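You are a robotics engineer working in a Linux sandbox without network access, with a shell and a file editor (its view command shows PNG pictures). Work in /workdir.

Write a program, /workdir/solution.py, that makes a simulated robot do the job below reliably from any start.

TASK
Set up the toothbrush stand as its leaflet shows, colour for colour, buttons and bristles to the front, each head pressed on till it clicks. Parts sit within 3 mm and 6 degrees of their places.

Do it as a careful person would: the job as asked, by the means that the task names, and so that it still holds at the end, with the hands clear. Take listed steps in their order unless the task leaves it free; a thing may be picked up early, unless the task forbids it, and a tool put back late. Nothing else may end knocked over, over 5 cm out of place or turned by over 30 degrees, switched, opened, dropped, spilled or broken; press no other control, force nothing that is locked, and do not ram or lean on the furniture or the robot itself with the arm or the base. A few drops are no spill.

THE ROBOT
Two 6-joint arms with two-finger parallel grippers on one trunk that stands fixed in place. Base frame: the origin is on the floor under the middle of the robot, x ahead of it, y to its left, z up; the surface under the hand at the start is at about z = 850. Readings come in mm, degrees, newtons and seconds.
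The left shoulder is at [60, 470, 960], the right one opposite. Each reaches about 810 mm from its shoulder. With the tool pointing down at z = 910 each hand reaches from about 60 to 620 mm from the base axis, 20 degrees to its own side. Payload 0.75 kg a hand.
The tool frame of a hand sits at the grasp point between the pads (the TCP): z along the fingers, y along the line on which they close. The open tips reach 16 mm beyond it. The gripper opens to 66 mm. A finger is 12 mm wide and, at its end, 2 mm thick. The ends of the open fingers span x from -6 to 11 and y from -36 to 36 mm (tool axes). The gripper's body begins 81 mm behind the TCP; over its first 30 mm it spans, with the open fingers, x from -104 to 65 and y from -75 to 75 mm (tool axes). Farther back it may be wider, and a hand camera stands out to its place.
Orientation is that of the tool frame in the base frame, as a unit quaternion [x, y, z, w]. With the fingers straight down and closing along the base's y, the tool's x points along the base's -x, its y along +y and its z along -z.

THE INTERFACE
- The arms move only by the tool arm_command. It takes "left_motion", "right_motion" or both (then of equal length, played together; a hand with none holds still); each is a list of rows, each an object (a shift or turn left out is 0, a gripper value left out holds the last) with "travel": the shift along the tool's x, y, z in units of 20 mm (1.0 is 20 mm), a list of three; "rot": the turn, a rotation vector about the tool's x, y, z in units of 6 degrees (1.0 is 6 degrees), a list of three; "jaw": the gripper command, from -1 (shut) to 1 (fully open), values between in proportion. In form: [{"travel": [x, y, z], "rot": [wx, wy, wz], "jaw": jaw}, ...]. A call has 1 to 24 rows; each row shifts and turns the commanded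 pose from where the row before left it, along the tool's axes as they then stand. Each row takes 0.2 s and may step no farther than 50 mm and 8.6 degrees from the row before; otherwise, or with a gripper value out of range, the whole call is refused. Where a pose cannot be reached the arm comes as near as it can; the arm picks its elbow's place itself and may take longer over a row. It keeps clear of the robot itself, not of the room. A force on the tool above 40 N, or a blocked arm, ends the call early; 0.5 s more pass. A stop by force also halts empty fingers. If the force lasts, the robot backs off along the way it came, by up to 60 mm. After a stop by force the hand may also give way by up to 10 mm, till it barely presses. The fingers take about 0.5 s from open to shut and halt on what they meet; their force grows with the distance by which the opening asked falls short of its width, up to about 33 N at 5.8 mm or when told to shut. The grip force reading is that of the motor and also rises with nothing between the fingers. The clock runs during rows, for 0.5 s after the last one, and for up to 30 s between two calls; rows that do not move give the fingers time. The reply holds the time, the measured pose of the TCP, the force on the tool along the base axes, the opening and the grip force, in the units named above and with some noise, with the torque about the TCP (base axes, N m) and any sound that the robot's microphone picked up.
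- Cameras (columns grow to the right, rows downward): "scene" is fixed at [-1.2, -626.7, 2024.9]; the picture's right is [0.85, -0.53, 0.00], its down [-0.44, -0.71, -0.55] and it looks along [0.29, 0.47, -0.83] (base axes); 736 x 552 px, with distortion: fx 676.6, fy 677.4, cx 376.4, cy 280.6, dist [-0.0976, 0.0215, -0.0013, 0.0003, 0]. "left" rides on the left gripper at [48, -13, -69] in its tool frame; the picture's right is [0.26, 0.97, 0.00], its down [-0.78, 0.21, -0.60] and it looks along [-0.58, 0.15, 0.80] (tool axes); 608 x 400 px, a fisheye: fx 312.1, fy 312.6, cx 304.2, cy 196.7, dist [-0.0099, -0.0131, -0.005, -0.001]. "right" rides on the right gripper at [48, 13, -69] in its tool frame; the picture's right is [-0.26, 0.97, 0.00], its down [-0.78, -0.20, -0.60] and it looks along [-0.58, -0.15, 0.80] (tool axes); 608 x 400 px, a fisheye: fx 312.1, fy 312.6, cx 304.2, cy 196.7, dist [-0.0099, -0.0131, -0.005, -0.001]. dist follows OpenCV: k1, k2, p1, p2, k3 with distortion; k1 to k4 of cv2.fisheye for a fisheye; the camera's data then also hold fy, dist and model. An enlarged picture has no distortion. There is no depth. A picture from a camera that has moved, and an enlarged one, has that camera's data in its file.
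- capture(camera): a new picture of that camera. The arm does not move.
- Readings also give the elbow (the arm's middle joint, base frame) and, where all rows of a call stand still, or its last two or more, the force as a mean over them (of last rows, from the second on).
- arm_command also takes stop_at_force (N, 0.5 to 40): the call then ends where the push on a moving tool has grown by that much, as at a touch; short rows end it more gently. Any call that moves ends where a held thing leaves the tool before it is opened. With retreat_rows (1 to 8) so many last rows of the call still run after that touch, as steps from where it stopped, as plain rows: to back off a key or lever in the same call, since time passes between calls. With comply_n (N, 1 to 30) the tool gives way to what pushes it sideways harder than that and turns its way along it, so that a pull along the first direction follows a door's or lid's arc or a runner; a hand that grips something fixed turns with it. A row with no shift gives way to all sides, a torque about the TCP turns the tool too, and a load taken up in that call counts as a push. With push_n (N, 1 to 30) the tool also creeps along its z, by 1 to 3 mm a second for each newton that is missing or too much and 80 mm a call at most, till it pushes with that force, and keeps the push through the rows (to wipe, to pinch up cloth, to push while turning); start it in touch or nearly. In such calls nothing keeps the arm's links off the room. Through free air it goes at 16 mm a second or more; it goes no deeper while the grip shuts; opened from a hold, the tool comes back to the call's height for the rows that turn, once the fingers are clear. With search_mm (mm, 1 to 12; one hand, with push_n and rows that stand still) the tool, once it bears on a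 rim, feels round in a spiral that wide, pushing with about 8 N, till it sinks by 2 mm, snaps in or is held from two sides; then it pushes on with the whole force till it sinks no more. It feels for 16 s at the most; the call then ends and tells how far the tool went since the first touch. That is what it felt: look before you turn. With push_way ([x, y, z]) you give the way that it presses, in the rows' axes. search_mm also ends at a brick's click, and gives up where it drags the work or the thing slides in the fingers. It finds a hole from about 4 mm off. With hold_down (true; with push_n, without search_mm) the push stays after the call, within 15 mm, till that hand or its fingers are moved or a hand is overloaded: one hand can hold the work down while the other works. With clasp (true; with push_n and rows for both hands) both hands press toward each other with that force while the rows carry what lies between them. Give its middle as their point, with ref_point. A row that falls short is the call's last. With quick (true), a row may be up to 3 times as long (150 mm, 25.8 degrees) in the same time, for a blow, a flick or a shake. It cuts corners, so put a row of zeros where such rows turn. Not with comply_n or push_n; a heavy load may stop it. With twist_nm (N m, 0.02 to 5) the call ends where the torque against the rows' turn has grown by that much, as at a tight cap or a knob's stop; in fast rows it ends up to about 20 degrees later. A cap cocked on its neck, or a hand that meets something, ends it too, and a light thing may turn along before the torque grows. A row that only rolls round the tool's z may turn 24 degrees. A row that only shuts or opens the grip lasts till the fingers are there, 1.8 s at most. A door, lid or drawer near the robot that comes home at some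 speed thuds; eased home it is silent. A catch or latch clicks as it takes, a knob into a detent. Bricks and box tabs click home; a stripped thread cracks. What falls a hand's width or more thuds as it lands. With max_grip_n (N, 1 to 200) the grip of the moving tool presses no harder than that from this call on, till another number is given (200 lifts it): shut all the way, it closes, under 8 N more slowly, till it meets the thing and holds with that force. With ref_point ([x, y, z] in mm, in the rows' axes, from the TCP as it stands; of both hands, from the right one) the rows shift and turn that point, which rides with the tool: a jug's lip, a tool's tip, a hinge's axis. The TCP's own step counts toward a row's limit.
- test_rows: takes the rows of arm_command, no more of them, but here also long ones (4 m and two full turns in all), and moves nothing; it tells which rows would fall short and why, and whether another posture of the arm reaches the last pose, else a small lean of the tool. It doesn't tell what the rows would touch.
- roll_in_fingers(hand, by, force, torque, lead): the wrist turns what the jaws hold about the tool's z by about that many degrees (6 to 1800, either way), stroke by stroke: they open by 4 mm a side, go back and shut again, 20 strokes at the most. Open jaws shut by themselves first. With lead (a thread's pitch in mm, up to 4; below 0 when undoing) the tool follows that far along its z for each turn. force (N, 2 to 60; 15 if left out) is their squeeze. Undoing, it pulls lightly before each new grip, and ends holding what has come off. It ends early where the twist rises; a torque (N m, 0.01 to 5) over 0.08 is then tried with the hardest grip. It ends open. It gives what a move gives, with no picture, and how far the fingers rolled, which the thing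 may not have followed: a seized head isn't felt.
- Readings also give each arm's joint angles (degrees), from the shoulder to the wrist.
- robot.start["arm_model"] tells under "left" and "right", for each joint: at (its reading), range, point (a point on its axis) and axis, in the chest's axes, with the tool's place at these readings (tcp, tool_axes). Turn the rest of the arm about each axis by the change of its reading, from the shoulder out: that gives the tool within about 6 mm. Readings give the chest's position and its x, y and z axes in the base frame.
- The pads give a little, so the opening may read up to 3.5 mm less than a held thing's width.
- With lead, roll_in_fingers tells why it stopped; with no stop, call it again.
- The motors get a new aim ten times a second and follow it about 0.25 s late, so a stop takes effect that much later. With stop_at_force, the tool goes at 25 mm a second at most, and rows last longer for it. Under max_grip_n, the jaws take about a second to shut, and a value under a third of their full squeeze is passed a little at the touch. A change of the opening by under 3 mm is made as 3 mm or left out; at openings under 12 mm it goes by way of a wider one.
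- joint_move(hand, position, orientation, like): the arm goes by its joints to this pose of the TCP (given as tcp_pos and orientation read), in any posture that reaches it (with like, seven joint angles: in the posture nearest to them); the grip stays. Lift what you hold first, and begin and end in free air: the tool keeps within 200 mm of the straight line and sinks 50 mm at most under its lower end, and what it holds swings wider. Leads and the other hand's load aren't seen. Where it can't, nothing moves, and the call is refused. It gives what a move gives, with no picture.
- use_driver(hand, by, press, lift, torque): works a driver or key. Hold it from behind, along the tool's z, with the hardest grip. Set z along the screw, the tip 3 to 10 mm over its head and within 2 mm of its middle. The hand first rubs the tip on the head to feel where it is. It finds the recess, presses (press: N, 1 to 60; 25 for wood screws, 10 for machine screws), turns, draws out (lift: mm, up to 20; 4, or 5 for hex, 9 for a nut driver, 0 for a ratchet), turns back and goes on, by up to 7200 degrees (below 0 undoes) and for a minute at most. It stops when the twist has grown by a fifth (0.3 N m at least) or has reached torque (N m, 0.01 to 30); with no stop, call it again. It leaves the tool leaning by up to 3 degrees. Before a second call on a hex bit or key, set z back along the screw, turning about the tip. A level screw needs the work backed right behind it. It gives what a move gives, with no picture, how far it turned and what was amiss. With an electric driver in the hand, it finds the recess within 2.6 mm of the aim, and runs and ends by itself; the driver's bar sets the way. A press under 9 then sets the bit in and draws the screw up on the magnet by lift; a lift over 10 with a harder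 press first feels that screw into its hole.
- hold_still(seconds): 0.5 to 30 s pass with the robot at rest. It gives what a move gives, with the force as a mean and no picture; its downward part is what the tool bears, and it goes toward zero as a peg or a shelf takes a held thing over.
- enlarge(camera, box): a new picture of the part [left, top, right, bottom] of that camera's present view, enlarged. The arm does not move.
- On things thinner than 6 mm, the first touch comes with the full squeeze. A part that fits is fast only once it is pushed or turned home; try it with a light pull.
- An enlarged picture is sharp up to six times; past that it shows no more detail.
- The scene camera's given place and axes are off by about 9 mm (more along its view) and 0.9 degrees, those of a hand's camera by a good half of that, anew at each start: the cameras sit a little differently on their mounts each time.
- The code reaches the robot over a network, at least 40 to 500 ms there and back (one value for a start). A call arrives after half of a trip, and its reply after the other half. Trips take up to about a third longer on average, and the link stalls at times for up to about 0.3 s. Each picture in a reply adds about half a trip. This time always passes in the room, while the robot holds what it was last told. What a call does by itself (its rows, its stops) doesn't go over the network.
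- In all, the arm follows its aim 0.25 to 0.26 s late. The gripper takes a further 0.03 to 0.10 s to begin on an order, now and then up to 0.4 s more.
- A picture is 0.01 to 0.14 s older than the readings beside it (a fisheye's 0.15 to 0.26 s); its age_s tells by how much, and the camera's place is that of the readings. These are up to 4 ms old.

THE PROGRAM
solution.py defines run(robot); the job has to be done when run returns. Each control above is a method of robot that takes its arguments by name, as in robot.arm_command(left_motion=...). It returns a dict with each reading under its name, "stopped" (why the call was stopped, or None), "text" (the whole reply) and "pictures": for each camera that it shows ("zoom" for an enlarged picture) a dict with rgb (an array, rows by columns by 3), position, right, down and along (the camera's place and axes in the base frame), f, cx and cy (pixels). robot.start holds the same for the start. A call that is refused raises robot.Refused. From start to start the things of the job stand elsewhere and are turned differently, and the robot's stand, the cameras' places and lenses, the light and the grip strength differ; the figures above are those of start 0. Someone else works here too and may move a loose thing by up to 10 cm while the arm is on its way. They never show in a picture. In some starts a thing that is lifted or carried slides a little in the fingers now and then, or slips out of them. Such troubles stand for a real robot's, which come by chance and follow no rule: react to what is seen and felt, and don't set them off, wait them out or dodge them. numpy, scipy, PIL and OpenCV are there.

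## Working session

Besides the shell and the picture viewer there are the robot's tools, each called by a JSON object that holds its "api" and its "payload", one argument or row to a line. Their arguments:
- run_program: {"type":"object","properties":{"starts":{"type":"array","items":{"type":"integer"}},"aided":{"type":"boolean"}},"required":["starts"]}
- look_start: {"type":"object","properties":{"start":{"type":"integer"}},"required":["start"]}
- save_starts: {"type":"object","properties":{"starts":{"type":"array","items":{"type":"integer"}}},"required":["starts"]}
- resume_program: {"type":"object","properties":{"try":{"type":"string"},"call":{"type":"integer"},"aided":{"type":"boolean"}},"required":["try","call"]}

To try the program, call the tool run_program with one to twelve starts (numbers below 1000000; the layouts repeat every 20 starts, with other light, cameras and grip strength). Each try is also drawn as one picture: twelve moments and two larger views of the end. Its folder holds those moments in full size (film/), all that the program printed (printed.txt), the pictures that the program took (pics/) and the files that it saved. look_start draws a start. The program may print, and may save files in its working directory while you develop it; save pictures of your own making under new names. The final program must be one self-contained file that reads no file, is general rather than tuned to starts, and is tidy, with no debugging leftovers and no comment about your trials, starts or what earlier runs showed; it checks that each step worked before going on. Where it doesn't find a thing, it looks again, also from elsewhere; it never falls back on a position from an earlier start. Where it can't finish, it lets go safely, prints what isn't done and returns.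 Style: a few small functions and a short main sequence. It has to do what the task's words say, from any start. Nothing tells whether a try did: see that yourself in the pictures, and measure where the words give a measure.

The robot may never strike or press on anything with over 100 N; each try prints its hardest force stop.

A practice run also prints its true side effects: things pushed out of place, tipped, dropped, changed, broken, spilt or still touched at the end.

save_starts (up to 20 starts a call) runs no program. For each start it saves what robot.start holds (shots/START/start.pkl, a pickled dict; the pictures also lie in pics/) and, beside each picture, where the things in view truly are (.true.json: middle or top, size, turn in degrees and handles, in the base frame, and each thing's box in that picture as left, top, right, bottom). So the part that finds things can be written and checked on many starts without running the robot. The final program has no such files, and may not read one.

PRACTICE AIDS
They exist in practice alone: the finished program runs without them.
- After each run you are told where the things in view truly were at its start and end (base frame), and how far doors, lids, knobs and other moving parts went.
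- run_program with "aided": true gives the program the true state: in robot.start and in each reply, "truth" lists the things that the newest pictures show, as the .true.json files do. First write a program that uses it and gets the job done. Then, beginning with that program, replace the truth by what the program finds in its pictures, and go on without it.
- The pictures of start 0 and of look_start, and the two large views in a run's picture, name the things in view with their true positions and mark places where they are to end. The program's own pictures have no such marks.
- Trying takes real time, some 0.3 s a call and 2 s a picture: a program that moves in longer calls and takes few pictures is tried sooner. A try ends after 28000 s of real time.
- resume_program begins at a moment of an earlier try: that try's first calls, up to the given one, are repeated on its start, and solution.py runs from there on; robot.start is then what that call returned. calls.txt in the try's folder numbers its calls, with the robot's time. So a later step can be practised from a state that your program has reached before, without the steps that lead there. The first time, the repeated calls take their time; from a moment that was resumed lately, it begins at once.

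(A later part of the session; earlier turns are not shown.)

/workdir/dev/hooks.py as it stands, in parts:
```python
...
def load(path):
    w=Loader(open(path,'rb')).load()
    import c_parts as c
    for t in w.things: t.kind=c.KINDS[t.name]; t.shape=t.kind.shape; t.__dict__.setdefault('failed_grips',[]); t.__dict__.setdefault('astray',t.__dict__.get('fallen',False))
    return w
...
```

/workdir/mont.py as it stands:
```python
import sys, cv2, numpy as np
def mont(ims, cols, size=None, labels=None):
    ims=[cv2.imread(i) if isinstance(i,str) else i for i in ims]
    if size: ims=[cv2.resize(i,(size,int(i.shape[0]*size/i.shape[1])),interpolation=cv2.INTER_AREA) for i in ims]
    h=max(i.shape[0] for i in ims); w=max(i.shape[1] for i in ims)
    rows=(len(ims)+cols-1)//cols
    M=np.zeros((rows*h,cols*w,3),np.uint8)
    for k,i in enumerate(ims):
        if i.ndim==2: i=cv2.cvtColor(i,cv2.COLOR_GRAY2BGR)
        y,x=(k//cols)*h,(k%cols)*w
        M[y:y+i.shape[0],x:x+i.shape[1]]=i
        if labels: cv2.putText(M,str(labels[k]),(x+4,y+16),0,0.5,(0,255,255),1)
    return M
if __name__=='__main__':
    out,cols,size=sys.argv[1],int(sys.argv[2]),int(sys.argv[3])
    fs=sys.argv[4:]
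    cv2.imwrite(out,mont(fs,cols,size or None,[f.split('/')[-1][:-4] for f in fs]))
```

```bash
cd /workdir; sed -n 140,270p src/d_see.py; cat src/b_solid.py; cat dev/lg.sh; ls runs | tail -22
```

```text
        return miss, (worth[n, k] > 0) * mid ** 4 / (mid ** 4 + 0.05 ** 4)


def search(shape, T, L, picture, screens):
    """Coarse to fine search for the nudge L z that lays the outline best on the picture's edges."""
    z, spread, rng = np.zeros(6), np.eye(6) * 1.4, np.random.default_rng(0)
    for _ in range(6):
        outline = Outline(shape, nudged(T, L @ z), picture, screens, 250)
        if len(outline.points) < 15:
            break
        reach = np.sqrt(((outline.motion @ L @ spread) ** 2).sum((1, 2)).mean())
        if reach < 1.5:
            break
        level = int(np.clip(np.log2(reach / 2.5) + 0.5, 0, 4))
        steps = np.vstack([np.zeros(6), rng.standard_normal((800, 6)) @ spread.T])
        merit = outline.scores(steps @ L.T, level) - 0.002 * ((z + steps) ** 2).sum(1)
        best = steps[np.argsort(-merit)[:12]]
        z = z + best[0]
        spread = root(0.5 * (best - best[0]).T @ (best - best[0]) / 11 + 0.08 * spread @ spread.T)
    return z


def in_sight(points, T, picture, screens):
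    """Which points of a thing at T lie in the picture and behind none of the screens."""
    seen = picture.holds(picture.project(apply(T, points)))
    for other, S, grow in screens:
        if seen.any():
            seen[seen] = ~other.hides(apply(inv(S) @ T, points[seen]), inv(S)[:3, 3], grow)
    return seen


def colouring(shape, T, picture, screens):
    """How well the picture shows the colours of a shape's faces."""
    (points, normals, tones), eye = shape.paint, inv(T)[:3, 3]
    facing = (((eye - points) * normals).sum(1) / norm(eye - points)).clip(0)
    weights = facing * ~shape.hides(points, eye) * in_sight(points, T, picture, screens)
    return (weights @ picture.match(picture.project(apply(T, points)), tones) + 0.25) / (weights.sum() + 0.5)


class Fit:
    """The pose of a shape near T that best explains a picture; T is doubtful by the covariance cov.

    A seventh unknown lets the outline swell or shrink a little, so that a part's width says little about its distance.
    """

    def __init__(self, shape, T, cov, picture, screens):
        self.T, self.length, self.share, self.edges, self.colour = T, 0, 0, 0, 0
        self.error = shape.error
        L = root(cov + self.error)
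        z = search(shape, T, L, picture, screens)
        scale = picture.focal[0] / norm(apply(T, shape.middle))
        for n, sigma in enumerate((2.5, 1.8, 1.3, 1.0, 1.0)):
            if n in (0, 3):
                outline = Outline(shape, nudged(T, L @ z), picture, screens)
                if len(outline.points) < 15:
                    return
            outline.place(nudged(T, L @ z))
            miss, trust = outline.misses(sigma)
            A, step = np.c_[outline.rate @ L, (0.15 + 0.18 * scale) * outline.rim], np.zeros(7)
            unit = min(outline.spacing / 20, 40 / len(miss)) / (0.35 ** 2 + (0.1 * scale) ** 2)
            for _ in range(3):
                weight = unit * trust / (1 + ((miss - A @ step) / (0.7 * sigma + 0.05 * scale)) ** 2) ** 2
                step = np.linalg.solve(A.T @ (weight[:, None] * A) + np.eye(7), A.T @ (weight * miss) - np.r_[z, 0])
            before, z = z, z + step[:6]
        rate = np.c_[outline.rate, A[:, 6]]
        sums = rate.T @ (weight[:, None] * np.c_[rate, miss + A[:, :6] @ before])
        sums = sums[:6] - np.outer(sums[:6, 6], sums[6]) / (sums[6, 6] + 1)
        self.information, self.pull = sums[:, :6], sums[:, 7]
        self.surprise, self.T, self.length, self.share = norm(z), nudged(T, L @ z), len(miss) * outline.spacing, outline.share
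        self.edges = (trust * (np.abs(miss - A @ step) < 0.8 + 0.1 * scale)).mean()
        self.colour = colouring(shape, self.T, picture, screens)


def turn_score(shape, T, picture, screens):
    """How well a picture shows those features of a shape that tell its turn."""
    outline, scale = Outline(shape, T, picture, screens), picture.focal[0] / norm(apply(T, shape.middle))
    miss, trust = outline.misses(1 + 0.3 * scale) if len(outline.points) else np.zeros((2, 0))
    score = (trust * np.exp(-(miss / (0.7 + 0.3 * scale)) ** 2) - 0.3)[~outline.round].sum() * outline.spacing / scale
    if shape is HEAD:
        seen = ~shape.hides(BLUE_TUFTS, inv(T)[:3, 3]) & in_sight(BLUE_TUFTS, T, picture, screens)
        blue = (picture.tones_at(picture.project(apply(T, BLUE_TUFTS))) @ (0, -1, 1) / 0.3).clip(0, 1)
        score += 2 * (blue - 0.4) @ seen
    return score


def sightings(shape, rests, spots, picture, camera):
    """Scores and poses of a shape in one of its rests, shifted to one of the spots; only where its colour shows."""
    body = shape.solids[0]
    probe = body.middle + lathe((0.37 * np.ptp(body.points, axis=0)[:2].min(), 0), n=5)
    for rest in rests:
        pixels = picture.project(apply(inv(camera), spots[:, None] + apply(rest, probe)))
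        tinted = spots[(picture.match(pixels, TONES[body.colour]) * picture.holds(pixels)).mean(1) > 0.3]
        cells, members = np.unique((tinted / 60).round(), axis=0, return_inverse=True)
        for k in range(len(cells)):
            near = tinted[members == k]
            outline = Outline(shape, inv(camera) @ shift(*near.mean(0)) @ rest, picture, count=100)
            if outline.share > 0.5 and len(outline.points) > 15:
                scores = outline.scores(np.c_[(near - near.mean(0)) @ rest[:3, :3], 0 * near], 1)
                yield scores.max(), shift(*near[scores.argmax()]) @ rest


def edge_sightings(shape, rests, spots, picture, camera):
    """The same by edges, for a flat thing; the picture is first redrawn as if it looked straight down."""
    down, f = pose(np.diag([1.0, -1, -1]), camera[:3, 3]), (camera[2, 3] - TABLE) / 2.2
    v, u = np.mgrid[-190:190, -190:190]
    at = picture.project(apply(inv(camera) @ down, np.dstack([u, v, 0 * u + f]))).astype(np.float32)
    plan = Picture({"rgb": cv2.remap(picture.rgb, at, None, cv2.INTER_LINEAR), "f": f, "cx": 190, "cy": 190,
                    **dict(zip(("right", "down", "along", "position"), down[:3].T))})
    spots = spots[picture.holds(picture.project(apply(inv(camera), spots + TABLE * UP)))]
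    below = camera[:3, 3] * (1, 1, 0)
    for rest in rests if len(spots) else []:
        outline = Outline(shape, inv(down) @ shift(*below) @ rest, plan)
        scores = outline.scores(np.c_[(spots - below) @ rest[:3, :3], 0 * spots], 1)
        yield scores.max(), shift(*spots[scores.argmax()]) @ rest


def likeliest(sightings, points, count):
    """The best few poses that put the points in different places."""
    best = []
    for score, T in sorted(sightings, key=lambda s: -s[0]):
        if score < 0.15 or len(best) == count:
            break
        if all(norm(apply(T, points) - apply(other, points)).max() > 20 for other in best):
            best.append(T)
    return best
from a_geo import *  # DEV

# ---------------------------------------------------------------- solids

TONES = {  # log brightness, red against green, blue against yellow
    "teal": (4.72, -0.46, 0.17), "white": (5.22, 0.07, -0.13), "cream": (5.35, 0.05, -0.11), "grey": (4.95, 0.08, -0.15),
    "steel": (4.9, 0.1, -0.18), "black": (3.98, 0.13, -0.18), "yellow": (4.98, 0.19, -0.89), "pink": (5.0, 0.38, -0.17),
    "green": (4.58, -0.39, -0.35), "blue": (4.5, -0.24, 0.48), "slate": (4.8, -0.21, 0.14), "orange": (4.85, 0.39, -0.97),
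    "mint": (4.45, -0.52, -0.04), "purple": (4.62, 0.32, 0.27), "button": (4.7, 0.04, -0.06), "bristle": (4.9, -0.28, 0.3)}


class Solid:
    """The convex hull of some points, less any convex hollows. One without a colour only blocks and hides."""

    def __init__(self, points, colour="", holes=(), creases=True):
        self.points, self.colour = np.array(points, float), colour
        self.holes = [Solid(h, colour) for h in holes]
        hull = ConvexHull(self.points)
        faces = hull.equations
        self.planes = np.unique(faces.round(6), axis=0)
        self.middle = (self.points.min(0) + self.points.max(0)) / 2
        self.radius = norm(self.points - self.middle).max()
        a, b = np.repeat(np.arange(len(faces)), 3), hull.neighbors.ravel()
        bend = (faces[a, :3] * faces[b, :3]).sum(1)
        real = (a < b) & (bend < 0.999999)
        self.ends = hull.simplices[:, [[1, 2], [2, 0], [0, 1]]].reshape(-1, 2)[real]
        self.sides = np.stack([faces[a[real]], faces[b[real]]], 1)
        self.sharp = (bend[real] < 0.6) & creases
        self.round = len(self.points) > 8 and np.allclose(np.cov(self.points[:, :2].T), self.points[:, 0] @ self.points[:, 0] / (len(self.points) - 1) * np.eye(2))
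        self.facets, self.normals = self.points[hull.simplices], faces[:, :3]

    def skin(self, count):
        """Points spread over the surface, with their normals."""
        a, b, c = self.facets.transpose(1, 0, 2)
        area = np.cumsum(norm(np.cross(b - a, c - a)))
        i = np.searchsorted(area, (np.arange(count) + 0.5) / count * area[-1])
        mix = np.random.default_rng(0).dirichlet((1, 1, 1), count)
        return np.einsum("nk,nkj->nj", mix, self.facets[i]), self.normals[i]

    def span(self, starts, rays, grow):
        """The stretch of each ray that lies in the hull."""
        gap = starts @ self.planes[:, :3].T + self.planes[:, 3] - grow
        rate = rays @ self.planes[:, :3].T + 1e-12
        t = -gap / rate
        return np.where(rate < 0, t, 0).max(1).clip(0), np.where(rate > 0, t, 1).min(1).clip(None, 1)

    def hides(self, starts, rays, grow):
        t = (((self.middle - starts) * rays).sum(1) / (rays * rays).sum(1)).clip(0, 1)
        hit = norm(starts + t[:, None] * rays - self.middle) < self.radius + grow
        if hit.any():
            starts, rays = starts[hit], rays[hit]
            enter, leave = self.span(starts, rays, grow)
            solid = leave > enter
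            for hole in self.holes:
                first, last = hole.span(starts, rays, 0.05 - min(grow, 0))
                solid &= (first > enter) | (last < leave)
            hit[hit] = solid
        return hit

    def distance(self, points):
        gap = (points @ self.planes[:, :3].T + self.planes[:, 3]).max(-1)
        for hole in self.holes:
            walls = hole.planes[hole.planes[:, 2] < 0.9]
            gap = np.maximum(gap, 0.01 - (points @ walls[:, :3].T + walls[:, 3]).max(-1))
        return gap


class Shape:
    """A rigid thing made of solids; error tells how far off a pose found by its outline may be."""

    def __init__(self, *solids, error=doubt(0.12, 0.1)):
        self.solids, self.error = solids, np.diag(error ** 2)
        self.points = np.vstack([s.points for s in solids])
        self.low, self.high = self.points.min(0), self.points.max(0)
        self.middle = (self.low + self.high) / 2
        self.radius = norm(self.points - self.middle).max()
        parts = [(s, 1) for s in solids] + [(h, -1) for s in solids for h in s.holes]
        self.ends = np.vstack([s.points[s.ends] for s, _ in parts])
        self.sides = np.vstack([s.sides for s, _ in parts])
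        self.sharp = np.hstack([s.sharp for s, _ in parts])
        self.outer = np.hstack([np.full(len(s.ends), sign > 0) for s, sign in parts])
        self.round = np.hstack([np.full(len(s.ends), s.round) for s, _ in parts])
        self.painted = np.hstack([np.full(len(s.ends), s.colour != "") for s, _ in parts])
        self.tones = np.vstack([np.tile(TONES.get(s.colour, (0, 0, 0)), (len(s.ends), 1)) for s, _ in parts])

    def paint(self):
        """Points on the open surface, with their normals and tones."""
        parts = []
        for solid in filter(lambda s: s.colour, self.solids):
            points, normals = solid.skin(200)
            free = np.flatnonzero(self.distance(points) > -0.005)
            free = free[solid.distance(points[free]) < 0.005]
            free = free[np.linspace(0, len(free) - 1, 40 if solid is self.solids[0] else 10).astype(int)]
            parts.append((points[free], normals[free], np.tile(TONES[solid.colour], (len(free), 1))))
        return [np.vstack(p) for p in zip(*parts)]

    def hides(self, points, eye, grow=-0.12):
        hidden = np.zeros(len(points), bool)
        for solid in self.solids:
            hidden |= solid.hides(points, eye - points, grow)
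        return hidden

    def distance(self, points):
        return np.min([s.distance(points) for s in self.solids], 0)


def lathe(*profile, at=(0, 0), n=36):
    """Points of a turned body; the profile lists (radius, height)."""
    a = np.arange(n) * 2 * np.pi / n
    return np.vstack([np.c_[at[0] + r * np.cos(a), at[1] + r * np.sin(a), np.full(n, z)] for r, z in profile])


def block(x, y, z0, z1, at=(0, 0), fillet=0.0):
    """Points of a box with half sizes x and y."""
    signs = np.array(list(itertools.product((-1, 1), repeat=3)))
    corners = signs * (np.array([x, y, (z1 - z0) / 2]) - fillet) + (*at, (z0 + z1) / 2)
    if not fillet:
        return corners
    arc = np.array([v for v in itertools.product(range(4), repeat=3) if sum(v) == 3])
    return (corners[:, None] + fillet * signs[:, None] * arc / norm(arc)[:, None]).reshape(-1, 3)

#!/bin/bash
# lg.sh RUN pattern
for d in /workdir/runs/$1*; do echo "== $(basename $d) $(tail -1 $d/printed.txt | cut -c1-150)"; grep -E "$2" $d/log.txt | cut -c1-${3:-170}; done
046_start76
046_start79
047_start81
047_start82
047_start84
047_start85
047_start86
047_start87
047_start89
047_start91
047_start96
047_start98
048_start100
048_start103
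048_start108
048_start110
048_start112
048_start113
048_start114
048_start115
048_start117
048_start119
```

```bash
cd /workdir; ls runs/048_start117 shots | head -60; grep -nE "cover|LOST|FAIL|MOVED" runs/048_start117/log.txt | cut -c1-220 | head -70
```

```text
runs/048_start117:
calls.txt
film
film.png
log.pkl
log.txt
ov
pics
printed.txt
solution.py
st

shots:
0
1
10
11
12
13
14
15
16
17
18
19
2
3
4
5
6
7
8
9
3:[3]   spy cover [408, -336, 867] y45 t0 d129; cover [606, -327, 860] y178 t90 d198; head [370, -270, 893] y-77 t0 d61
955:[909] plan cover right 1.1 (((0, 17, 45, 9, 0), (1, 17, 45, 9, 180)), 180)
965:[920]   spy cover [410, -334, 903] y45 t0 d36
966:[920] slid cover 0.73 0.94 0.98 [-0.8 -0.1 -1.1  0.2  7.6  0.5]
971:[926]   spy cover [389, 46, 1132] y171 t8 d374
976:[932]   spy cover [392, 47, 1114] y171 t8 d18
983:[943]   spy cover [394, 49, 1085] y171 t8 d29
994:[954] END cover True False [-2.3 -1.4  0.5 -6.9 -0.4  0.3]
995:[954] TRUE cover at [-62.6  25.6 233. ] yaw -1 tilt 7 | est [-64.   25.3 233.3] yaw -0.1 age 0
1007:[968]   spy cover [395, 48, 1083] y172 t1 d1
1016:[978]   spy cover [396, 53, 1083] y172 t1 d5
1021:[980] END cover True False [ 2.  -1.2  0.2 -1.3 -0.3 -0. ]
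1022:[980] TRUE cover at [-67.8  26.9 233. ] yaw -1 tilt 1 | est [-67.9  26.5 233.6] yaw -0.6 age 0
1023:[980] MARK cover cpu 114
1029:[986] plan cover right 0.4 (((0, 17, 35, 9, 90), (1, 17, 35, 9, 180)), 90)
1039:[997]   spy cover [444, -210, 902] y-92 t0 d35
1044:[1002]   spy cover [379, -18, 1134] y-8 t0 d65
1049:[1008]   spy cover [383, -18, 1111] y-8 t1 d23
1055:[1029]   spy cover [384, -14, 1104] y-8 t1 d8
1062:[1033]   spy cover [378, -20, 1130] y-8 t1 d5
1067:[1039]   spy cover [382, -17, 1113] y-8 t2 d10
1073:[1048]   spy cover [382, -13, 1104] y-8 t1 d10
1080:[1052]   spy cover [376, -18, 1126] y-10 t2 d5
1085:[1061]   spy cover [382, -15, 1110] y-9 t2 d6
1092:[1072]   spy cover [387, -14, 1083] y-8 t1 d27
1103:[1080] END cover True False [ 1.1  0.5  0.5 -0.1 -2.3  0.5]
1104:[1080] TRUE cover at [  0.1  24.2 233. ] yaw -2 tilt 3 | est [ -1.5  24.6 233.2] yaw -0.9 age 0
1105:[1080] MARK cover cpu 126
1109:[1085] plan cover right 0.5 (((0, 17, 35, 9, 180), (1, 17, 35, 9, 180)), 0)
1119:[1097]   spy cover [602, -328, 891] y8 t91 d31
1120:[1097] slid cover 0.32 0.75 0.84 [  5.5  -2.1   0.7   0.6 -17.8  -0.9]
1125:[1101]   spy cover [373, -79, 1128] y-98 t90 d61
1126:[1101] slid cover 0.69 0.67 0.99 [-1.6  0.4  0.2 -0.6  4.2  2.6]
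1131:[1108]   spy cover [379, -80, 1110] y-98 t90 d19
1132:[1108] slid cover 0.73 0.74 0.99 [-0.6 -0.3  0.3 -0.3  2.5  1.4]
1138:[1121]   spy cover [378, -76, 1107] y-98 t90 d5
1139:[1121] slid cover 0.74 0.52 1.21 [ 0.3 -0.5  1.  -0.   4.9  0.7]
1146:[1125]   spy cover [375, -82, 1124] y-95 t91 d5
1147:[1125] slid cover 0.64 0.63 0.99 [-0.1 -0.   0.4  0.3  2.6 -0.2]
1152:[1130]   spy cover [377, -79, 1112] y-97 t90 d6
1153:[1130] slid cover 0.7 0.76 1.01 [ 1.2  0.1 -0.9  0.  -6.3  0.9]
1160:[1142]   spy cover [378, -79, 1104] y-112 t90 d8; head [378, -81, 1055] y-98 t2 d3
1161:[1142] slid cover 0.46 0.58 0.78 [-12.4  -0.9   3.6   0.    5.6  -0.7]
1168:[1146]   spy cover [372, -83, 1132] y-91 t90 d9; head [379, -78, 1055] y-98 t1 d3
1169:[1146] slid cover 0.48 0.55 0.89 [-10.7   0.5   3.   -0.5   3.9   1.3]
1174:[1151]   spy cover [377, -82, 1110] y-7 t91 d7
1175:[1151] slid cover 0.38 0.71 0.98 [-2.1  0.1 -2.9 -0.5  2.4  6.2]
1181:[1159]   spy cover [376, -81, 1104] y-35 t91 d5
1182:[1159] slid cover 0.69 0.72 1.1 [4.8 0.  0.  0.8 2.5 2.6]
1189:[1163]   spy cover [372, -84, 1130] y76 t90 d3
1190:[1163] slid cover 0.39 0.59 1.0 [-5.   1.8 -0.5 -0.6  2.5 -1.3]
1195:[1168]   spy cover [376, -81, 1110] y76 t90 d6
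1196:[1168] slid cover 0.6 0.53 0.78 [-8.1  1.9 -0.7 -0.2 -6.3 -1.4]
1202:[1184]   spy cover [377, -78, 1104] y76 t90 d7
1203:[1184] slid cover 0.6 0.65 0.51 [-5.7  0.3 -0.6 -0.2 -5.5  3.5]
1210:[1188]   spy cover [370, -80, 1131] y68 t91 d5
1211:[1188] slid cover 0.53 0.57 0.85 [-9.6  0.5  1.  -0.9  2.  -1.5]
1216:[1194]   spy cover [375, -78, 1112] y66 t91 d8
1217:[1194] slid cover 0.47 0.25 0.85 [-7.7  1.7  2.9  2.   6.9 -1.3]
1223:[1205]   spy cover [377, -78, 1104] y74 t90 d8
1224:[1205] slid cover 0.54 0.74 0.7 [-7.1  2.6 -0.9  1.2  3.7  3. ]
1231:[1209]   spy cover [372, -81, 1128] y44 t91 d4
1232:[1209] slid cover 0.63 0.68 1.0 [-1.2  0.3  0.6  2.5  6.6  1.4]
1237:[1215]   spy cover [376, -81, 1114] y26 t90 d10
1238:[1215] slid cover 0.69 0.58 0.89 [-6.9  3.4  0.2 -0.4 -2.7 -2.3]
1244:[1230]   spy cover [378, -77, 1103] y65 t90 d11
1245:[1230] slid cover 0.68 0.63 0.89 [-3.4  0.8  0.8  0.6  3.7  4.1]
1252:[1234]   spy cover [376, -80, 1128] y72 t90 d4
1253:[1234] slid cover 0.58 0.6 0.91 [-2.6  1.   1.1  0.   4.5  1.5]
1258:[1239]   spy cover [376, -78, 1111] y62 t91 d8
```

```bash
cd /workdir; awk '/stroke/{c++} c>=2' runs/048_start110/log.txt | grep -v "track\|follow" | cut -c1-220 | head -70; sed -n 128,152p runs/048_start110/calls.txt | cut -c1-200
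```

```text
[89] stroke left -160 25 5 5
[91]   go [469.   1. 941.] miss [-0.4  0.6  3.7] dq [ 0.06 -0.49  0.27 -0.18 -0.01 -0.2 ] F [-5.  5. -1.] w 53.0 
[92] view 34 l base .89/.87/s.5/z1 tube .64/.89/s.4/z1 cup .93/.91/s1.0/z1
[93]   go [468.   1. 912.] miss [1.1 1.3 0.6] dq [ 0.09 -0.23  0.34  0.19 -0.31 -0.31] F [ 1. -0.  2.] w 53.0 
[94]   go [468.   1. 912.] miss [ 0.1  0.4 -0.9] dq [ 0.07  0.02  0.15 -0.16 -0.11  0.2 ] F [-6.  6. -1.] w 53.0 
[95] view 35 l base .89/.84/s.5/z1 tube .71/.76/s.4/z0 cup .88/.91/s1.0/z1
[96]   go [468.   1. 896.] miss [1.2 0.1 1. ] dq [ 0.1   0.27 -0.72  0.05  0.62  0.26] F [ 1. -1.  1.] w 53.0 
[97]   go [468.   1. 896.] miss [ 0.7  0.6 -1.5] dq [ 0.06  0.24 -0.21  0.11  0.19 -0.28] F [ 6. -6. -1.] w 53.0 
[98]   go [468.   1. 896.] miss [ 0.6  0.4 -1.3] dq [ 0.08  0.15 -0.04 -0.06 -0.02 -0.1 ] F [ 5. -5. -2.] w 53.0 
[99]   go [468.   1. 896.] miss [ 0.3  0.2 -0.6] dq [ 0.04  0.07 -0.01 -0.02 -0.01  0.42] F [ 4. -4. -2.] w 53.0 
[100] grip 38.8
[101]   go [462.  -3. 896.] miss [ 3.7  4.8 -0.3] dq [ 0.66 -0.21  0.46 -0.42 -0.09  0.51] F [13. -1.  2.] w 38.8 contact
[101] drag 2 38.8 -0.2 [ 3.3  4.9 -1.2] [13.4 -1.2  1.7]
[102]   go [455.  -7. 896.] miss [ 3.1  5.  -0.7] dq [ 0.65 -0.11  0.27 -0.41  0.29  0.29] F [10.  1.  0.] w 38.8 contact
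[102] drag 4 38.8 -0.6 [ 3.8  4.4 -1.1] [10.4  0.6  0.1]
[103]   go [458.  -2. 895.] miss [-0.1  0.1 -0.1] dq [-0.02 -0.19  0.43 -0.01 -0.45  0.06] F [ 3. -3.  0.] w 38.8 contact
[105]   go [457.  -2. 945.] miss [-0.7 -0.1 -1.5] dq [-0.   -0.06  0.42 -0.2  -0.32 -0.24] F [ 0.  0. -2.] w 53.7 
[106]   go [ 352.   68. 1067.] miss [1.9 0.3 0.6] dq [ 0.27 -0.   -0.07 -0.17 -0.21  0.3 ] F [ 1.  1. -0.] w 53.7 
[107]   spy base [427, -3, 869] y89 t0 d12
[107] view 36 l base .90/.93/s.9/z1 blacH .94/.81/s.9/z0 head .95/.96/s.8/z0 head .95/.79/s.9/z0 head .95/.95/s.5/z0 blueR .93/.38/s1.0/z0 greeR .99/.14/s.2/z0
[107] base [424.7  -5.7 850. ] 88.9072185519394
[107] stroke right 0 40 21 21
[108]   go [ 259.  489. 1190.] miss [0.5 0.7 1.4] dq [-0.01 -0.05 -0.22  0.19 -0.16  0.06] F [ 1. -1.  3.] w 53.7 
[111]   go [461.  65. 944.] miss [ 2.8 -1.  -3.5] dq [-0.23  0.44 -0.19  0.06 -0.14  0.1 ] F [ 1.  1. -0.] w 39.1 
[112] view 37 r base .96/.87/s.2/z1 bar .90/.77/s.1/z0 blacH .94/.68/s.6/z0 blueR .95/.55/s1.0/z1 yellR .84/.45/s1.0/z0 greeR .94/.67/s1.0/z1
[113]   go [462.  64. 916.] miss [ 1.5 -0.9  1.4] dq [-0.22  0.11 -0.44  0.13  0.43  0.04] F [1. 1. 1.] w 39.1 
[114]   go [462.  64. 916.] miss [ 0.8 -0.3  0.4] dq [-0.04  0.02 -0.14 -0.18  0.04 -0.  ] F [6. 6. 0.] w 39.1 
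[115] view 38 r base .91/.84/s.3/z3 blacH .94/.76/s.7/z2 blueR .95/.60/s1.0/z2 yellR .87/.46/s1.0/z1 greeR .91/.70/s1.0/z1
[116]   go [464.  65. 900.] miss [-0.2  0.1 -0.2] dq [ 0.01  0.25 -0.56 -0.28  0.57 -0.02] F [2. 1. 2.] w 39.1 
[117] grip 25.8
[118]   go [463.  64. 898.] miss [ 0.1 -1.3 -0.1] dq [-0.1  -0.27  0.58  0.32 -0.28 -1.74] F [6. 5. 4.] w 28.2 contact
[118] drag 2 28.2 0.5 [ 1.  -0.3 -0.8] [6.1 5.3 3.9]
[119]   go [467.  61. 896.] miss [-0.4 -1.   0.1] dq [-0.07 -0.2   0.34  0.26 -0.02 -1.83] F [4. 2. 3.] w 33.0 contact
[119] drag 5 33.0 0.7 [ 0.8 -0.1 -0.8] [4.2 2.1 3. ]
[120]   go [477.  52. 893.] miss [-4.8  3.8  2.2] dq [ 0.53 -0.38  0.49 -0.08 -0.59 -1.97] F [-2. -3.  7.] w 37.1 contact
[120] drag 8 37.1 2.9 [-0.8  6.2 -1.9] [-1.8 -3.2  6.8]
[121]   go [472.  56. 896.] miss [0.3 0.4 0.5] dq [ 0.01 -0.   -0.01 -0.07 -0.18 -1.19] F [3. 2. 2.] w 35.7 contact
[123]   go [471.  57. 946.] miss [ 0.1 -0.9 -7.7] dq [-0.09  0.45  0.48  0.19 -0.47 -0.48] F [ 0.  2. -3.] w 39.8 
[124]   go [ 352.  -78. 1069.] miss [-0.1 -0.9 -1.1] dq [-0.11 -0.15  0.41  0.14 -0.23 -0.17] F [-1.  0. -1.] w 39.8 
[125]   spy base [425, 1, 869] y75 t0 d4
[125] view 39 r base .92/.95/s.6/z1 cup .96/.79/s1.0/z1 cove .97/.64/s1.0/z0
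[125] base [422.8  -1.8 850. ] 74.45434721911634
[125] stroke right 0 40 21 21
[127]   go [477.  58. 943.] miss [ 0.2 -0.2  3.5] dq [ 0.   -0.28 -0.1  -0.21  0.13  0.46] F [2. 2. 0.] w 39.8 
[128] view 40 r base .97/.87/s.2/z1 bar .98/.76/s.3/z1 blueR .96/.54/s1.0/z1 yellR .96/.42/s.7/z0 greeR .95/.68/s1.0/z1
[129]   go [477.  57. 914.] miss [-0.7  0.1  1.8] dq [-0.01 -0.29  0.32  0.39 -0.15 -0.33] F [2. 0. 1.] w 39.8 
[130]   go [477.  57. 914.] miss [-1.2 -0.5 -1.4] dq [-0.03 -0.1   0.45  0.46 -0.09 -0.36] F [-5. -5. -0.] w 39.8 
[131]   go [477.  57. 914.] miss [-0.2  0.1 -0.1] dq [-0.04  0.03  0.01  0.32  0.05 -0.1 ] F [-4. -4. -1.] w 39.8 
[132] view 41 r base .96/.86/s.3/z1 blueR .96/.67/s1.0/z0 yellR .95/.50/s1.0/z0 greeR .93/.71/s1.0/z0
[133]   go [477.  57. 898.] miss [ 0.4 -0.2  1.3] dq [-0.07 -0.19  0.24  0.38 -0.25 -0.7 ] F [2. 1. 2.] w 39.8 
[134]   go [477.  57. 898.] miss [ 1.3 -0.3 -0.3] dq [ 0.01  0.2  -0.46 -0.77  0.23  1.01] F [-6. -6.  0.] w 39.8 
[135]   go [477.  57. 898.] miss [ 1.6 -0.4 -0.7] dq [ 0.    0.13 -0.18 -0.61 -0.16  0.76] F [ 6.  6. -1.] w 39.4 
[136]   go [477.  57. 898.] miss [ 0.3  0.6 -0.3] dq [-0.01  0.14 -0.13  0.22 -0.08 -0.06] F [5. 6. 0.] w 39.8 
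[137] grip 25.8
[138]   go [478.  57. 897.] miss [-1.6 -0.6 -0.3] dq [ 0.08 -0.29  0.57  0.09 -0.2  -1.57] F [5. 4. 3.] w 28.2 contact
[138] drag 2 28.2 0.1 [ 1.1  1.2 -0.6] [5.4 4.  2.6]
[139]   go [480.  53. 894.] miss [-2.   0.4  0. ] dq [ 0.18 -0.21  0.38 -0.14 -0.13 -1.24] F [4. 3. 3.] w 33.0 contact
[139] drag 5 33.0 0.4 [ 0.8  1.8 -0.7] [3.9 2.6 3.4]
[140]   go [488.  42. 891.] miss [-5.3  6.   3.5] dq [ 0.82 -0.2   0.01 -0.98 -0.27 -1.57] F [-2. -6.  5.] w 36.4 contact
[140] drag 8 36.4 3.9 [-1.   8.1 -3.3] [-2.5 -6.4  5.2]
[141] !! arm_command stopped in row 2 (right hand): the held thing left the tool; the commanded pose is now the measured one
[142] rest [0.3 1.2 0.8]
[142]   go [483.  48. 895.] miss [ 2.5 -0.  -1.4] dq [-0.18  0.27 -0.07 -0.23 -0.58  0.79] F [3. 3. 0.] w 0.0 contact
[144]   go [481.  52. 956.] miss [ -3.1  -1.4 -28.7] dq [0.14 2.22 0.21 0.23 0.57 0.43] F [  1.   3. -10.] w 13.3 
[145] !! arm_command stopped in row 6 (right hand): the force on the tool passed its limit at 40 N (the readings are from after the stop); the commanded pose is now the measured one
[146] rest [0.2 0.4 0.1]
[146]   go [ 350.  -74. 1069.] miss [ 104.    90.8 -153.8] dq [ -0.59  28.61 -14.68  -9.65 -20.1   11.62] F [3. 1. 2.] w 12.6 
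[146] FAIL Traceback (most recent call last):
  File "/workdir/src/k_main.py", line 174, in run
    face_base(world)
128 214.8 s capture
129 216.9 s arm_command
130 217.9 s arm_command
131 218.8 s arm_command
132 218.9 s capture
133 220.4 s arm_command
134 221.3 s arm_command
135 222.3 s arm_command
136 223.2 s arm_command
137 224.4 s arm_command
138 225.7 s arm_command
139 227.1 s arm_command
140 228.4 s arm_command
141 229.5 s arm_command
142 230.2 s joint_move
143 236.0 s arm_command
144 237.7 s arm_command
145 239.3 s arm_command
146 240.1 s joint_move
147 245.6 s arm_command
148 246.9 s arm_command
```

```bash
cd /workdir; python tmp/tx.py 048_start110 140 141 142 143 144 145 | cut -c1-900; cat tmp/tx.py; ls shots/17 shots/17/pics; python - <<'E'
import json,glob
for s in range(20):
    for f in sorted(glob.glob(f'/workdir/shots/{s}/pics/*scene*.true.json')):
        d=json.load(open(f))
        if s==17: print(json.dumps(d)[:3000])
E
```

```text
140 arm_command ['right_motion'] 4 [259.5, 490.2, 1189.9] [482.6, 48.0, 894.7] ["right joints allow a turn about the tool's z of: [140.0, -210.0]"]
141 arm_command ['right_motion'] 2 [259.5, 490.2, 1189.9] [484.8, 46.9, 892.6] ["right joints allow a turn about the tool's z of: [140.0, -200.0]", 'stopped in row 2 (right hand): the held thing left the tool; the commanded pose is now the measured one']
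142 joint_move []  [259.5, 490.2, 1189.9] [485.1, 48.0, 893.3] []
143 arm_command ['right_motion'] 2 [259.5, 490.2, 1189.9] [482.1, 50.8, 906.0] ["right joints allow a turn about the tool's z of: [140.0, -200.0]"]
144 arm_command ['right_motion'] 6 [259.5, 490.2, 1189.8] [478.3, 50.3, 927.3] ["right joints allow a turn about the tool's z of: [140.0, -200.0]"]
145 arm_command ['right_motion'] 13 [259.5, 490.2, 1189.8] [453.4, 16.8, 914.9] ["right joints allow a turn about the tool's z of: [150.0, -200.0]", 'stops so far: 1, the hardest at 40 N', 'stopped in row 6 (right hand): the force on the tool passed its limit at 40 N (the readings are from after the stop); the commanded pose is now the measured one']
import sys,pickle,glob,re,collections
def calls(d):
    f=open(d+'/log.pkl','rb')
    while 1:
        try: yield pickle.load(f)
        except EOFError: return
if __name__=='__main__':
    d=glob.glob('/workdir/runs/'+sys.argv[1]+'*')[0]; want=set(map(int,sys.argv[2:]))
    for i,(n,kw,r) in enumerate(calls(d)):
        if i+1 in want:
            k=[k for k in kw if k.endswith('motion')]
            print(i+1,n,k,len(kw[k[0]]) if k else '',r['left_tcp_pos'],r['right_tcp_pos'],[l for l in r['text'].splitlines() if not re.match(r'(left|right)_|clock|chest|truth|\s',l)][:4])
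shots/17:
pics
start.pkl

shots/17/pics:
000_left.json
000_left.png
000_left.true.json
000_right.json
000_right.png
000_right.true.json
000_scene.json
000_scene.png
000_scene.true.json
{"time_s": 0.0, "things": [{"name": "toothbrush stand base", "centre": [425.0, -14.0, 869.0], "size": [240.0, 120.0, 38.0], "yaw": 109.0, "tilt": 0, "foot_top_z": [850.0, 888.0], "box": [301, 246, 432, 358]}, {"name": "brush holder bar", "centre": [361.0, 277.0, 864.0], "size": [190.0, 44.0, 18.0], "yaw": -93.0, "tilt": 0, "foot_top_z": [855.0, 873.0]}, {"name": "white toothbrush handle", "centre": [434.0, 263.0, 937.0], "size": [28.0, 28.0, 165.0], "yaw": -68.0, "tilt": 0, "foot_top_z": [855.0, 1020.0], "box": [305, 145, 320, 205]}, {"name": "blue ring", "centre": [506.0, 191.0, 865.0], "size": [22.0, 21.0, 9.0], "yaw": -93.0, "tilt": 0, "foot_top_z": [861.0, 870.0], "box": [359, 209, 365, 217]}, {"name": "bristle cover", "centre": [444.0, -212.0, 867.0], "size": [21.0, 21.0, 24.0], "yaw": -92.0, "tilt": 0, "foot_top_z": [855.0, 879.0], "box": [414, 368, 431, 388]}, {"name": "black toothbrush handle", "centre": [431.0, 195.0, 937.0], "size": [28.0, 28.0, 165.0], "yaw": -123.0, "tilt": 0, "foot_top_z": [855.0, 1020.0], "box": [315, 166, 332, 220]}, {"name": "yellow ring", "centre": [514.0, 327.0, 865.0], "size": [22.0, 21.0, 9.0], "yaw": -93.0, "tilt": 0, "foot_top_z": [861.0, 870.0], "box": [334, 170, 343, 179]}, {"name": "bristle cover", "centre": [409.0, -336.0, 867.0], "size": [21.0, 21.0, 24.0], "yaw": 45.0, "tilt": 0, "foot_top_z": [855.0, 879.0], "box": [430, 439, 448, 459]}, {"name": "pink toothbrush handle", "centre": [438.0, 331.0, 937.0], "size": [28.0, 28.0, 165.0], "yaw": -83.0, "tilt": 0, "foot_top_z": [855.0, 1020.0], "box": [295, 126, 310, 185]}, {"name": "green ring", "centre":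 [510.0, 259.0, 865.0], "size": [22.0, 21.0, 9.0], "yaw": -93.0, "tilt": 0, "foot_top_z": [861.0, 870.0], "box": [344, 189, 354, 198]}, {"name": "bristle cover", "centre": [606.0, -327.0, 860.0], "size": [21.0, 21.0, 24.0], "yaw": 178.0, "tilt": 90, "foot_top_z": [850.0, 871.0], "box": [527, 388, 549, 408]}, {"name": "rinse cup", "centre": [507.0, -233.0, 895.0], "size": [56.0, 56.0, 80.0], "yaw": -42.0, "tilt": 0, "foot_top_z": [855.0, 935.0], "box": [445, 339, 483, 389]}, {"name": "mint toothpaste tube", "centre": [455.0, -397.0, 917.0], "size": [47.0, 32.0, 124.0], "yaw": -17.0, "tilt": 0, "foot_top_z": [855.0, 979.0], "box": [472, 441, 513, 483]}, {"name": "purple floss box", "centre": [528.0, -388.0, 879.0], "size": [42.0, 18.0, 48.0], "yaw": 61.0, "tilt": 0, "foot_top_z": [855.0, 903.0], "box": [513, 426, 531, 461]}, {"name": "sonic brush head", "centre": [372.0, -209.0, 893.0], "size": [15.0, 19.0, 76.0], "yaw": -112.0, "tilt": 0, "foot_top_z": [855.0, 931.0], "box": [378, 371, 390, 399]}, {"name": "sonic brush head", "centre": [370.0, -270.0, 893.0], "size": [15.0, 19.0, 76.0], "yaw": -77.0, "tilt": 0, "foot_top_z": [855.0, 931.0], "box": [393, 403, 404, 430]}]}
```

```bash
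cd /workdir; ls runs/048_start117/pics | head; ls runs/048_start117/film; head -12 runs/048_start117/log.txt | cut -c1-260; grep -n "spy" runs/048_start117/log.txt | head -5 | cut -c1-200; cat dev/hooks.py | head -120
```

```text
000_left.json
000_left.png
000_right.json
000_right.png
000_scene.json
000_scene.png
004_right.json
004_right.png
006_right.json
006_right.png
00_0s.png
01_61s.png
02_111s.png
03_181s.png
04_282s.png
05_438s.png
06_717s.png
07_891s.png
08_1102s.png
09_1367s.png
10_1690s.png
11_2015s.png
[1]   go [ 260.  490. 1190.] miss [ 0.4 -0.2  1.7] dq [-0.13 -0.07 -0.26  0.07 -0.12  0.12] F [ 1. -0.  2.] w 66.0 
[2]   go [ 348.  -66. 1126.] miss [ 0.8  0.7 -0.5] dq [-0.09  0.16 -0.15  0.16 -0.11  0.39] F [2. 3. 2.] w 66.0 
[3]   spy cover [408, -336, 867] y45 t0 d129; cover [606, -327, 860] y178 t90 d198; head [370, -270, 893] y-77 t0 d61
[3] view 1 r 
[3] view 2 r ?base .69/.97/s.9/z2 ?base .72/.97/s.9/z2 ?base .25/.89/s.9/z2 ?base .25/.91/s.9/z1
[4]   go [ 404.  -85. 1087.] miss [-2.  -0.9 -3. ] dq [ 0.12 -0.26  0.97 -0.07 -0.15  0.09] F [-4. -3. -2.] w 66.0 
[5] view 3 r base .78/.96/s.8/z1
[6]   go [ 309. -103. 1034.] miss [ 1.   0.6 -0.2] dq [-0.    0.17 -0.11 -0.28 -0.08  0.27] F [0. 1. 0.] w 66.0 
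[7] view 4 r base .78/.87/s1.0/z2
[8]   go [ 335.  -18. 1080.] miss [ 1.  -2.   1.5] dq [-0.16 -0.27  0.18 -0.09  0.11 -0.17] F [-2. -4. -2.] w 66.0 
[9] view 5 r base .79/.95/s.9/z1
[10]   go [ 352. -282. 1127.] miss [-0.4  1.9  1.1] dq [ 0.41 -0.02 -0.15 -0.19 -0.12  0.35] F [3. 2. 2.] w 66.0 
3:[3]   spy cover [408, -336, 867] y45 t0 d129; cover [606, -327, 860] y178 t90 d198; head [370, -270, 893] y-77 t0 d61
59:[47]   spy base [425, -15, 869] y122 t0 d0
80:[64]   spy base [424, -14, 869] y135 t0 d1
100:[80]   spy base [423, -14, 869] y148 t0 d1
122:[101]   spy base [423, -17, 869] y162 t0 d3
"""dev hooks: note() calls in the sources end up here"""
import builtins,os,pickle,time,sys
sys.path[:0]=['/workdir/src']
import numpy as np, cv2
cv2.setNumThreads(1)
from d_see import *
np.set_printoptions(precision=1,suppress=True,linewidth=220)
LOG=[]; S=dict(live=False,n=0,calls=0,fits=[],truth=None)
def say(*a):
    if S['live']:
        with open('log.txt','a') as f: print(f"[{S['calls']}]",*a,file=f)
def overlay(view):
    im=np.ascontiguousarray(view.picture.rgb[...,::-1])
    for t in view.things:
        if not t.known or norm(t.middle-view.pose[:3,3])>520: continue
        o=Outline(t.shape,inv(view.pose)@t.pose,view.picture,view.screens(t),300)
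        if len(o.points)==0: continue
        m,tr=o.misses(1.5)
        for u,mm,tt in list(zip(o.pixels,m,tr))[::2]:
            cv2.circle(im,tuple(np.round(u*16).astype(int)),9,(0,255,0) if abs(mm)<1.3 and tt>.3 else (255,0,255),-1,cv2.LINE_AA,4)
    return im
def short(n): return ''.join(w[:4] if i==0 else w[0].upper() for i,w in enumerate(n.split()))
def note(tag,*a):
    if not S['live']: LOG.append((tag,*a)); return
    if tag=='world': return S.get('world')
    if tag=='lifted': return S.get('lifted',lambda j:None)(a[0])
    if tag in('track','find'):
        v,t,f=a
        if f.length: S['fits'].append(f"{'?' if tag=='find' else ''}{short(getattr(t,'name','jaws'))} {f.edges:.2f}/{f.colour:.2f}/s{f.share:.1f}/z{f.surprise:.0f}".replace('0.','.'))
    elif tag=='view':
        S['n']+=1; v=a[0]; os.makedirs('ov',exist_ok=True); cv2.imwrite(f"ov/{S['n']:03d}.jpg",overlay(v),[1,88])
        say(f"view {S['n']} {v.arm.hand[0]}",' '.join(S['fits'])); S['fits']=[]
    elif tag=='follow':
        arm,q,free=a; d=arm.place(arm.q)[:3,3]-arm.place(q)[:3,3]
        say('  go',arm.place(q)[:3,3].round(),'miss',d,'dq',np.array2string((arm.q-q)/DEG,precision=2),'F',arm.force.round(),'w',arm.width,'' if free else 'contact')
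    elif tag=='truth':
        j=a[0]; TR=S['seen']
        def tp(t):
            c=[x for x in TR if x['k']==key(t.name)]
            if not c: return None
            x=min(c,key=lambda x:norm(np.array(x['centre'])-t.middle)); return x
        x,b,h=tp(j.thing),tp(j.world.base),tp(j.host)
        if x and b:
            B=pose(rz(b['yaw']*DEG),(*b['centre'][:2],850)); per=j.thing.kind.period/DEG or 1e-9
            E=inv(j.world.base.pose)@j.thing.pose
            say('TRUE',j.thing.name,'at',apply(inv(B),x['centre']),'yaw %.0f'%wrap(x['yaw']-b['yaw'],per),'tilt',x['tilt'],'| est',apply(E,j.thing.shape.middle),'yaw %.1f'%wrap(heading(E[:,0])/DEG,per),'age',S['calls']-x['call'])
    elif tag in('mark','shot'):
        w=a[0]; r=w.robot; objs=[w,w.left,w.right]
        for o in objs: o.robot=None
        for arm in objs[1:]: arm.lens.cache={}; arm.lens.light=arm.lens.tones=arm.lens.smooth=arm.lens.rgb=None
        os.makedirs('st',exist_ok=True); Saver(open(f"st/{'v' if tag=='shot' else ''}{S['calls']}.pkl",'wb')).dump(w)
        for o in objs: o.robot=r
        if tag=='mark': say('MARK',*a[1:],'cpu %.0f'%time.process_time())
    else: say(tag,*a)
builtins.note=note
def fixed():
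    import c_parts as c
    d={('shape',n):k.shape for n,k in c.KINDS.items()}; d.update({('kind',n):k for n,k in c.KINDS.items()}); d['collar',]=c.COLLAR; d['leaflet',]=c.LEAFLET
    return d
class Saver(pickle.Pickler):
    def persistent_id(s,o):
        if type(o).__name__ in('Shape','Kind'): return next((k for k,v in fixed().items() if v is o),('none',))
class Loader(pickle.Unpickler):
    def persistent_load(s,k): return fixed().get(k)
def load(path):
    w=Loader(open(path,'rb')).load()
    import c_parts as c
    for t in w.things: t.kind=c.KINDS[t.name]; t.shape=t.kind.shape; t.__dict__.setdefault('failed_grips',[]); t.__dict__.setdefault('astray',t.__dict__.get('fallen',False))
    return w
def shot(run,call):
    "the world before the picture of that call, and its view"
    import glob,json,f_world
    run=glob.glob(f'/workdir/runs/{run}*')[0]; w=load(f'{run}/st/v{call}.pkl'); d=pickle.load(open(f'{run}/st/p{call}.pkl','rb'))
    d['rgb']=cv2.imdecode(d['rgb'],1); return w,f_world.View(w,getattr(w,d['hand']),d)
def key(n):
    n=n.split(); return next((k for k in('base','bar','white','black','pink','blue','green','yellow','cover','head','cup','tube','floss') if k in n),' '.join(n))
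S['seen']=[]
def spy(truth):
    "keeps the newest true places and logs what has moved"
    truth=truth['things'] if isinstance(truth,dict) else truth
    for t in truth:
        if 'centre' not in t: continue
        t=dict(t,k=key(t['name']),call=S['calls']); same=[x for x in S['seen'] if x['k']==t['k']]
        d=lambda x:norm(np.subtract(x['centre'],t['centre'])); old=min(same,key=d) if same else None
        if old and (d(old)<12 or t['k'] not in('head','cover')): S['seen'].remove(old)
        if old and (d(old)>3 or abs(t['tilt']-old['tilt'])>3 or abs(wrap(t['yaw']-old['yaw'],360))>3): S.setdefault('moves',[]).append(f"{t['k']} {t['centre']} y{t['yaw']:.0f} t{t['tilt']} d{d(old):.0f}".replace('.0',''))
        S['seen'].append(t)
    if S.get('moves'): say('  spy','; '.join(S.pop('moves')))
class Rec:
    "wraps robot: counts and logs calls"
    def __init__(s,robot,calls=0):
        s._r=robot; s.start=robot.start; s.Refused=robot.Refused; s.f=open('log.pkl','wb'); S.update(live=True,calls=calls)
    def __getattr__(s,name):
        def call(**kw):
            r=getattr(s._r,name)(**kw); S['calls']+=1
            for p in (r.get('pictures') or {}).values():
                os.makedirs('st',exist_ok=True); pickle.dump({**p,'hand':kw.get('camera'),'rgb':cv2.imencode('.png',p['rgb'])[1]},open(f"st/p{S['calls']}.pkl",'wb'))
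            if r.get('truth') and r.get('pictures'): spy(r['truth'])
            d={k:v for k,v in r.items() if k not in('pictures','scene','left','right','zoom')}
            pickle.dump((name,kw,d),s.f); s.f.flush()
            extra=[l for l in r['text'].splitlines() if any(w in l.lower() for w in('sound','click','thud','heard'))]
            if r['stopped'] or extra: say('!!',name,r['stopped'],*extra)
            return r
        return call
def restore(robot,path):
    w=load(path); robot=Rec(robot,int(os.path.basename(path)[:-4].lstrip('v')))
    for o in(w,w.left,w.right): o.robot=robot
    S['world']=w
    return robot
```

```bash
cd /workdir; python - <<'E'
import json,glob
for s in range(20):
    seen={}
    for f in sorted(glob.glob(f'/workdir/shots/{s}/pics/*.true.json')):
        d=json.load(open(f))
        for t in d['things']:
            seen[(t['name'],tuple(t['centre']))]=t
    n=len(seen)
    print(s,n,[(t['name'],t['centre'],t['tilt'],t['yaw']) for t in seen.values() if t['tilt']>2 or (t['foot_top_z'][0]<853 and 'base' not in t['name'])], 'covers',sum('cover' in t['name'] for t in seen.values()))
E
python mont.py tmp/m.png 2 700 shots/17/pics/000_scene.png shots/17/pics/000_right.png; grep -n "view" runs/048_start117/log.txt | sed -n 1,14p | cut -c1-330
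```

```text
0 16 [] covers 3
1 16 [] covers 3
2 16 [] covers 3
3 16 [] covers 3
4 16 [] covers 3
5 16 [] covers 3
6 16 [] covers 3
7 16 [] covers 3
8 16 [] covers 3
9 16 [] covers 3
10 16 [('brush holder bar', [381.0, 32.0, 859.0], 0, 72.0)] covers 3
11 16 [('brush holder bar', [320.0, 119.0, 859.0], 0, 101.0)] covers 3
12 16 [] covers 3
13 16 [] covers 3
14 16 [] covers 3
15 16 [] covers 3
16 16 [] covers 3
17 16 [('bristle cover', [606.0, -327.0, 860.0], 90, 178.0)] covers 3
18 16 [] covers 3
19 16 [] covers 3
4:[3] view 1 r 
5:[3] view 2 r ?base .69/.97/s.9/z2 ?base .72/.97/s.9/z2 ?base .25/.89/s.9/z2 ?base .25/.91/s.9/z1
7:[5] view 3 r base .78/.96/s.8/z1
9:[7] view 4 r base .78/.87/s1.0/z2
11:[9] view 5 r base .79/.95/s.9/z1
13:[11] view 6 r jaws .98/.93/s1.0/z2 base .72/.95/s.9/z1
14:[11] view 7 r ?cup .95/.78/s1.0/z1 ?cup .96/.78/s1.0/z2 ?cup .95/.79/s1.0/z5 ?cup .96/.78/s1.0/z7 ?tube .92/.58/s.9/z2 ?flos .98/.75/s1.0/z0 ?flos .37/.62/s1.0/z3 ?head .85/.72/s1.0/z1 ?head .76/.76/s1.0/z2 ?head .79/.81/s1.0/z2 ?head .32/.51/s.8/z1 ?cove .84/.65/s1.0/z0 ?cove .97/.53/s1.0/z0 ?cove .86/.66/s1.0/z1 ?cove .40/.
17:[14] view 8 l base .87/.98/s.8/z2
18:[14] view 9 l 
20:[16] view 10 l base .89/.95/s.7/z1 cup .85/.88/s1.0/z1 cove 1.00/.57/s.5/z0
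22:[18] view 11 l base .91/.89/s.8/z2 head .99/.91/s.2/z0
24:[20] view 12 l base .92/.95/s.8/z1 head .94/.90/s.9/z0 head .96/.83/s1.0/z1 cove .99/.51/s.7/z0 cove 1.00/.72/s1.0/z0
26:[22] view 13 l jaws 1.00/.89/s1.0/z1 base .92/.94/s.8/z1
27:[22] view 14 l ?bar .90/.87/s.6/z1 ?bar .90/.85/s.6/z4 ?bar .62/.68/s.5/z1 ?bar .52/.56/s.8/z1 ?whitH .72/.86/s1.0/z1 ?whitH .81/.49/s1.0/z1 ?whitH .18/.74/s.5/z1 ?blacH .74/.65/s.4/z1 ?pinkH .79/.83/s1.0/z1 ?pinkH .33/.37/s1.0/z1 ?pinkH .28/.46/s.9/z2 ?pinkH .73/.45/s.4/z7 ?blueR .95/.65/s1.0/z0 ?yellR .97/.31/s1.0/z0
```

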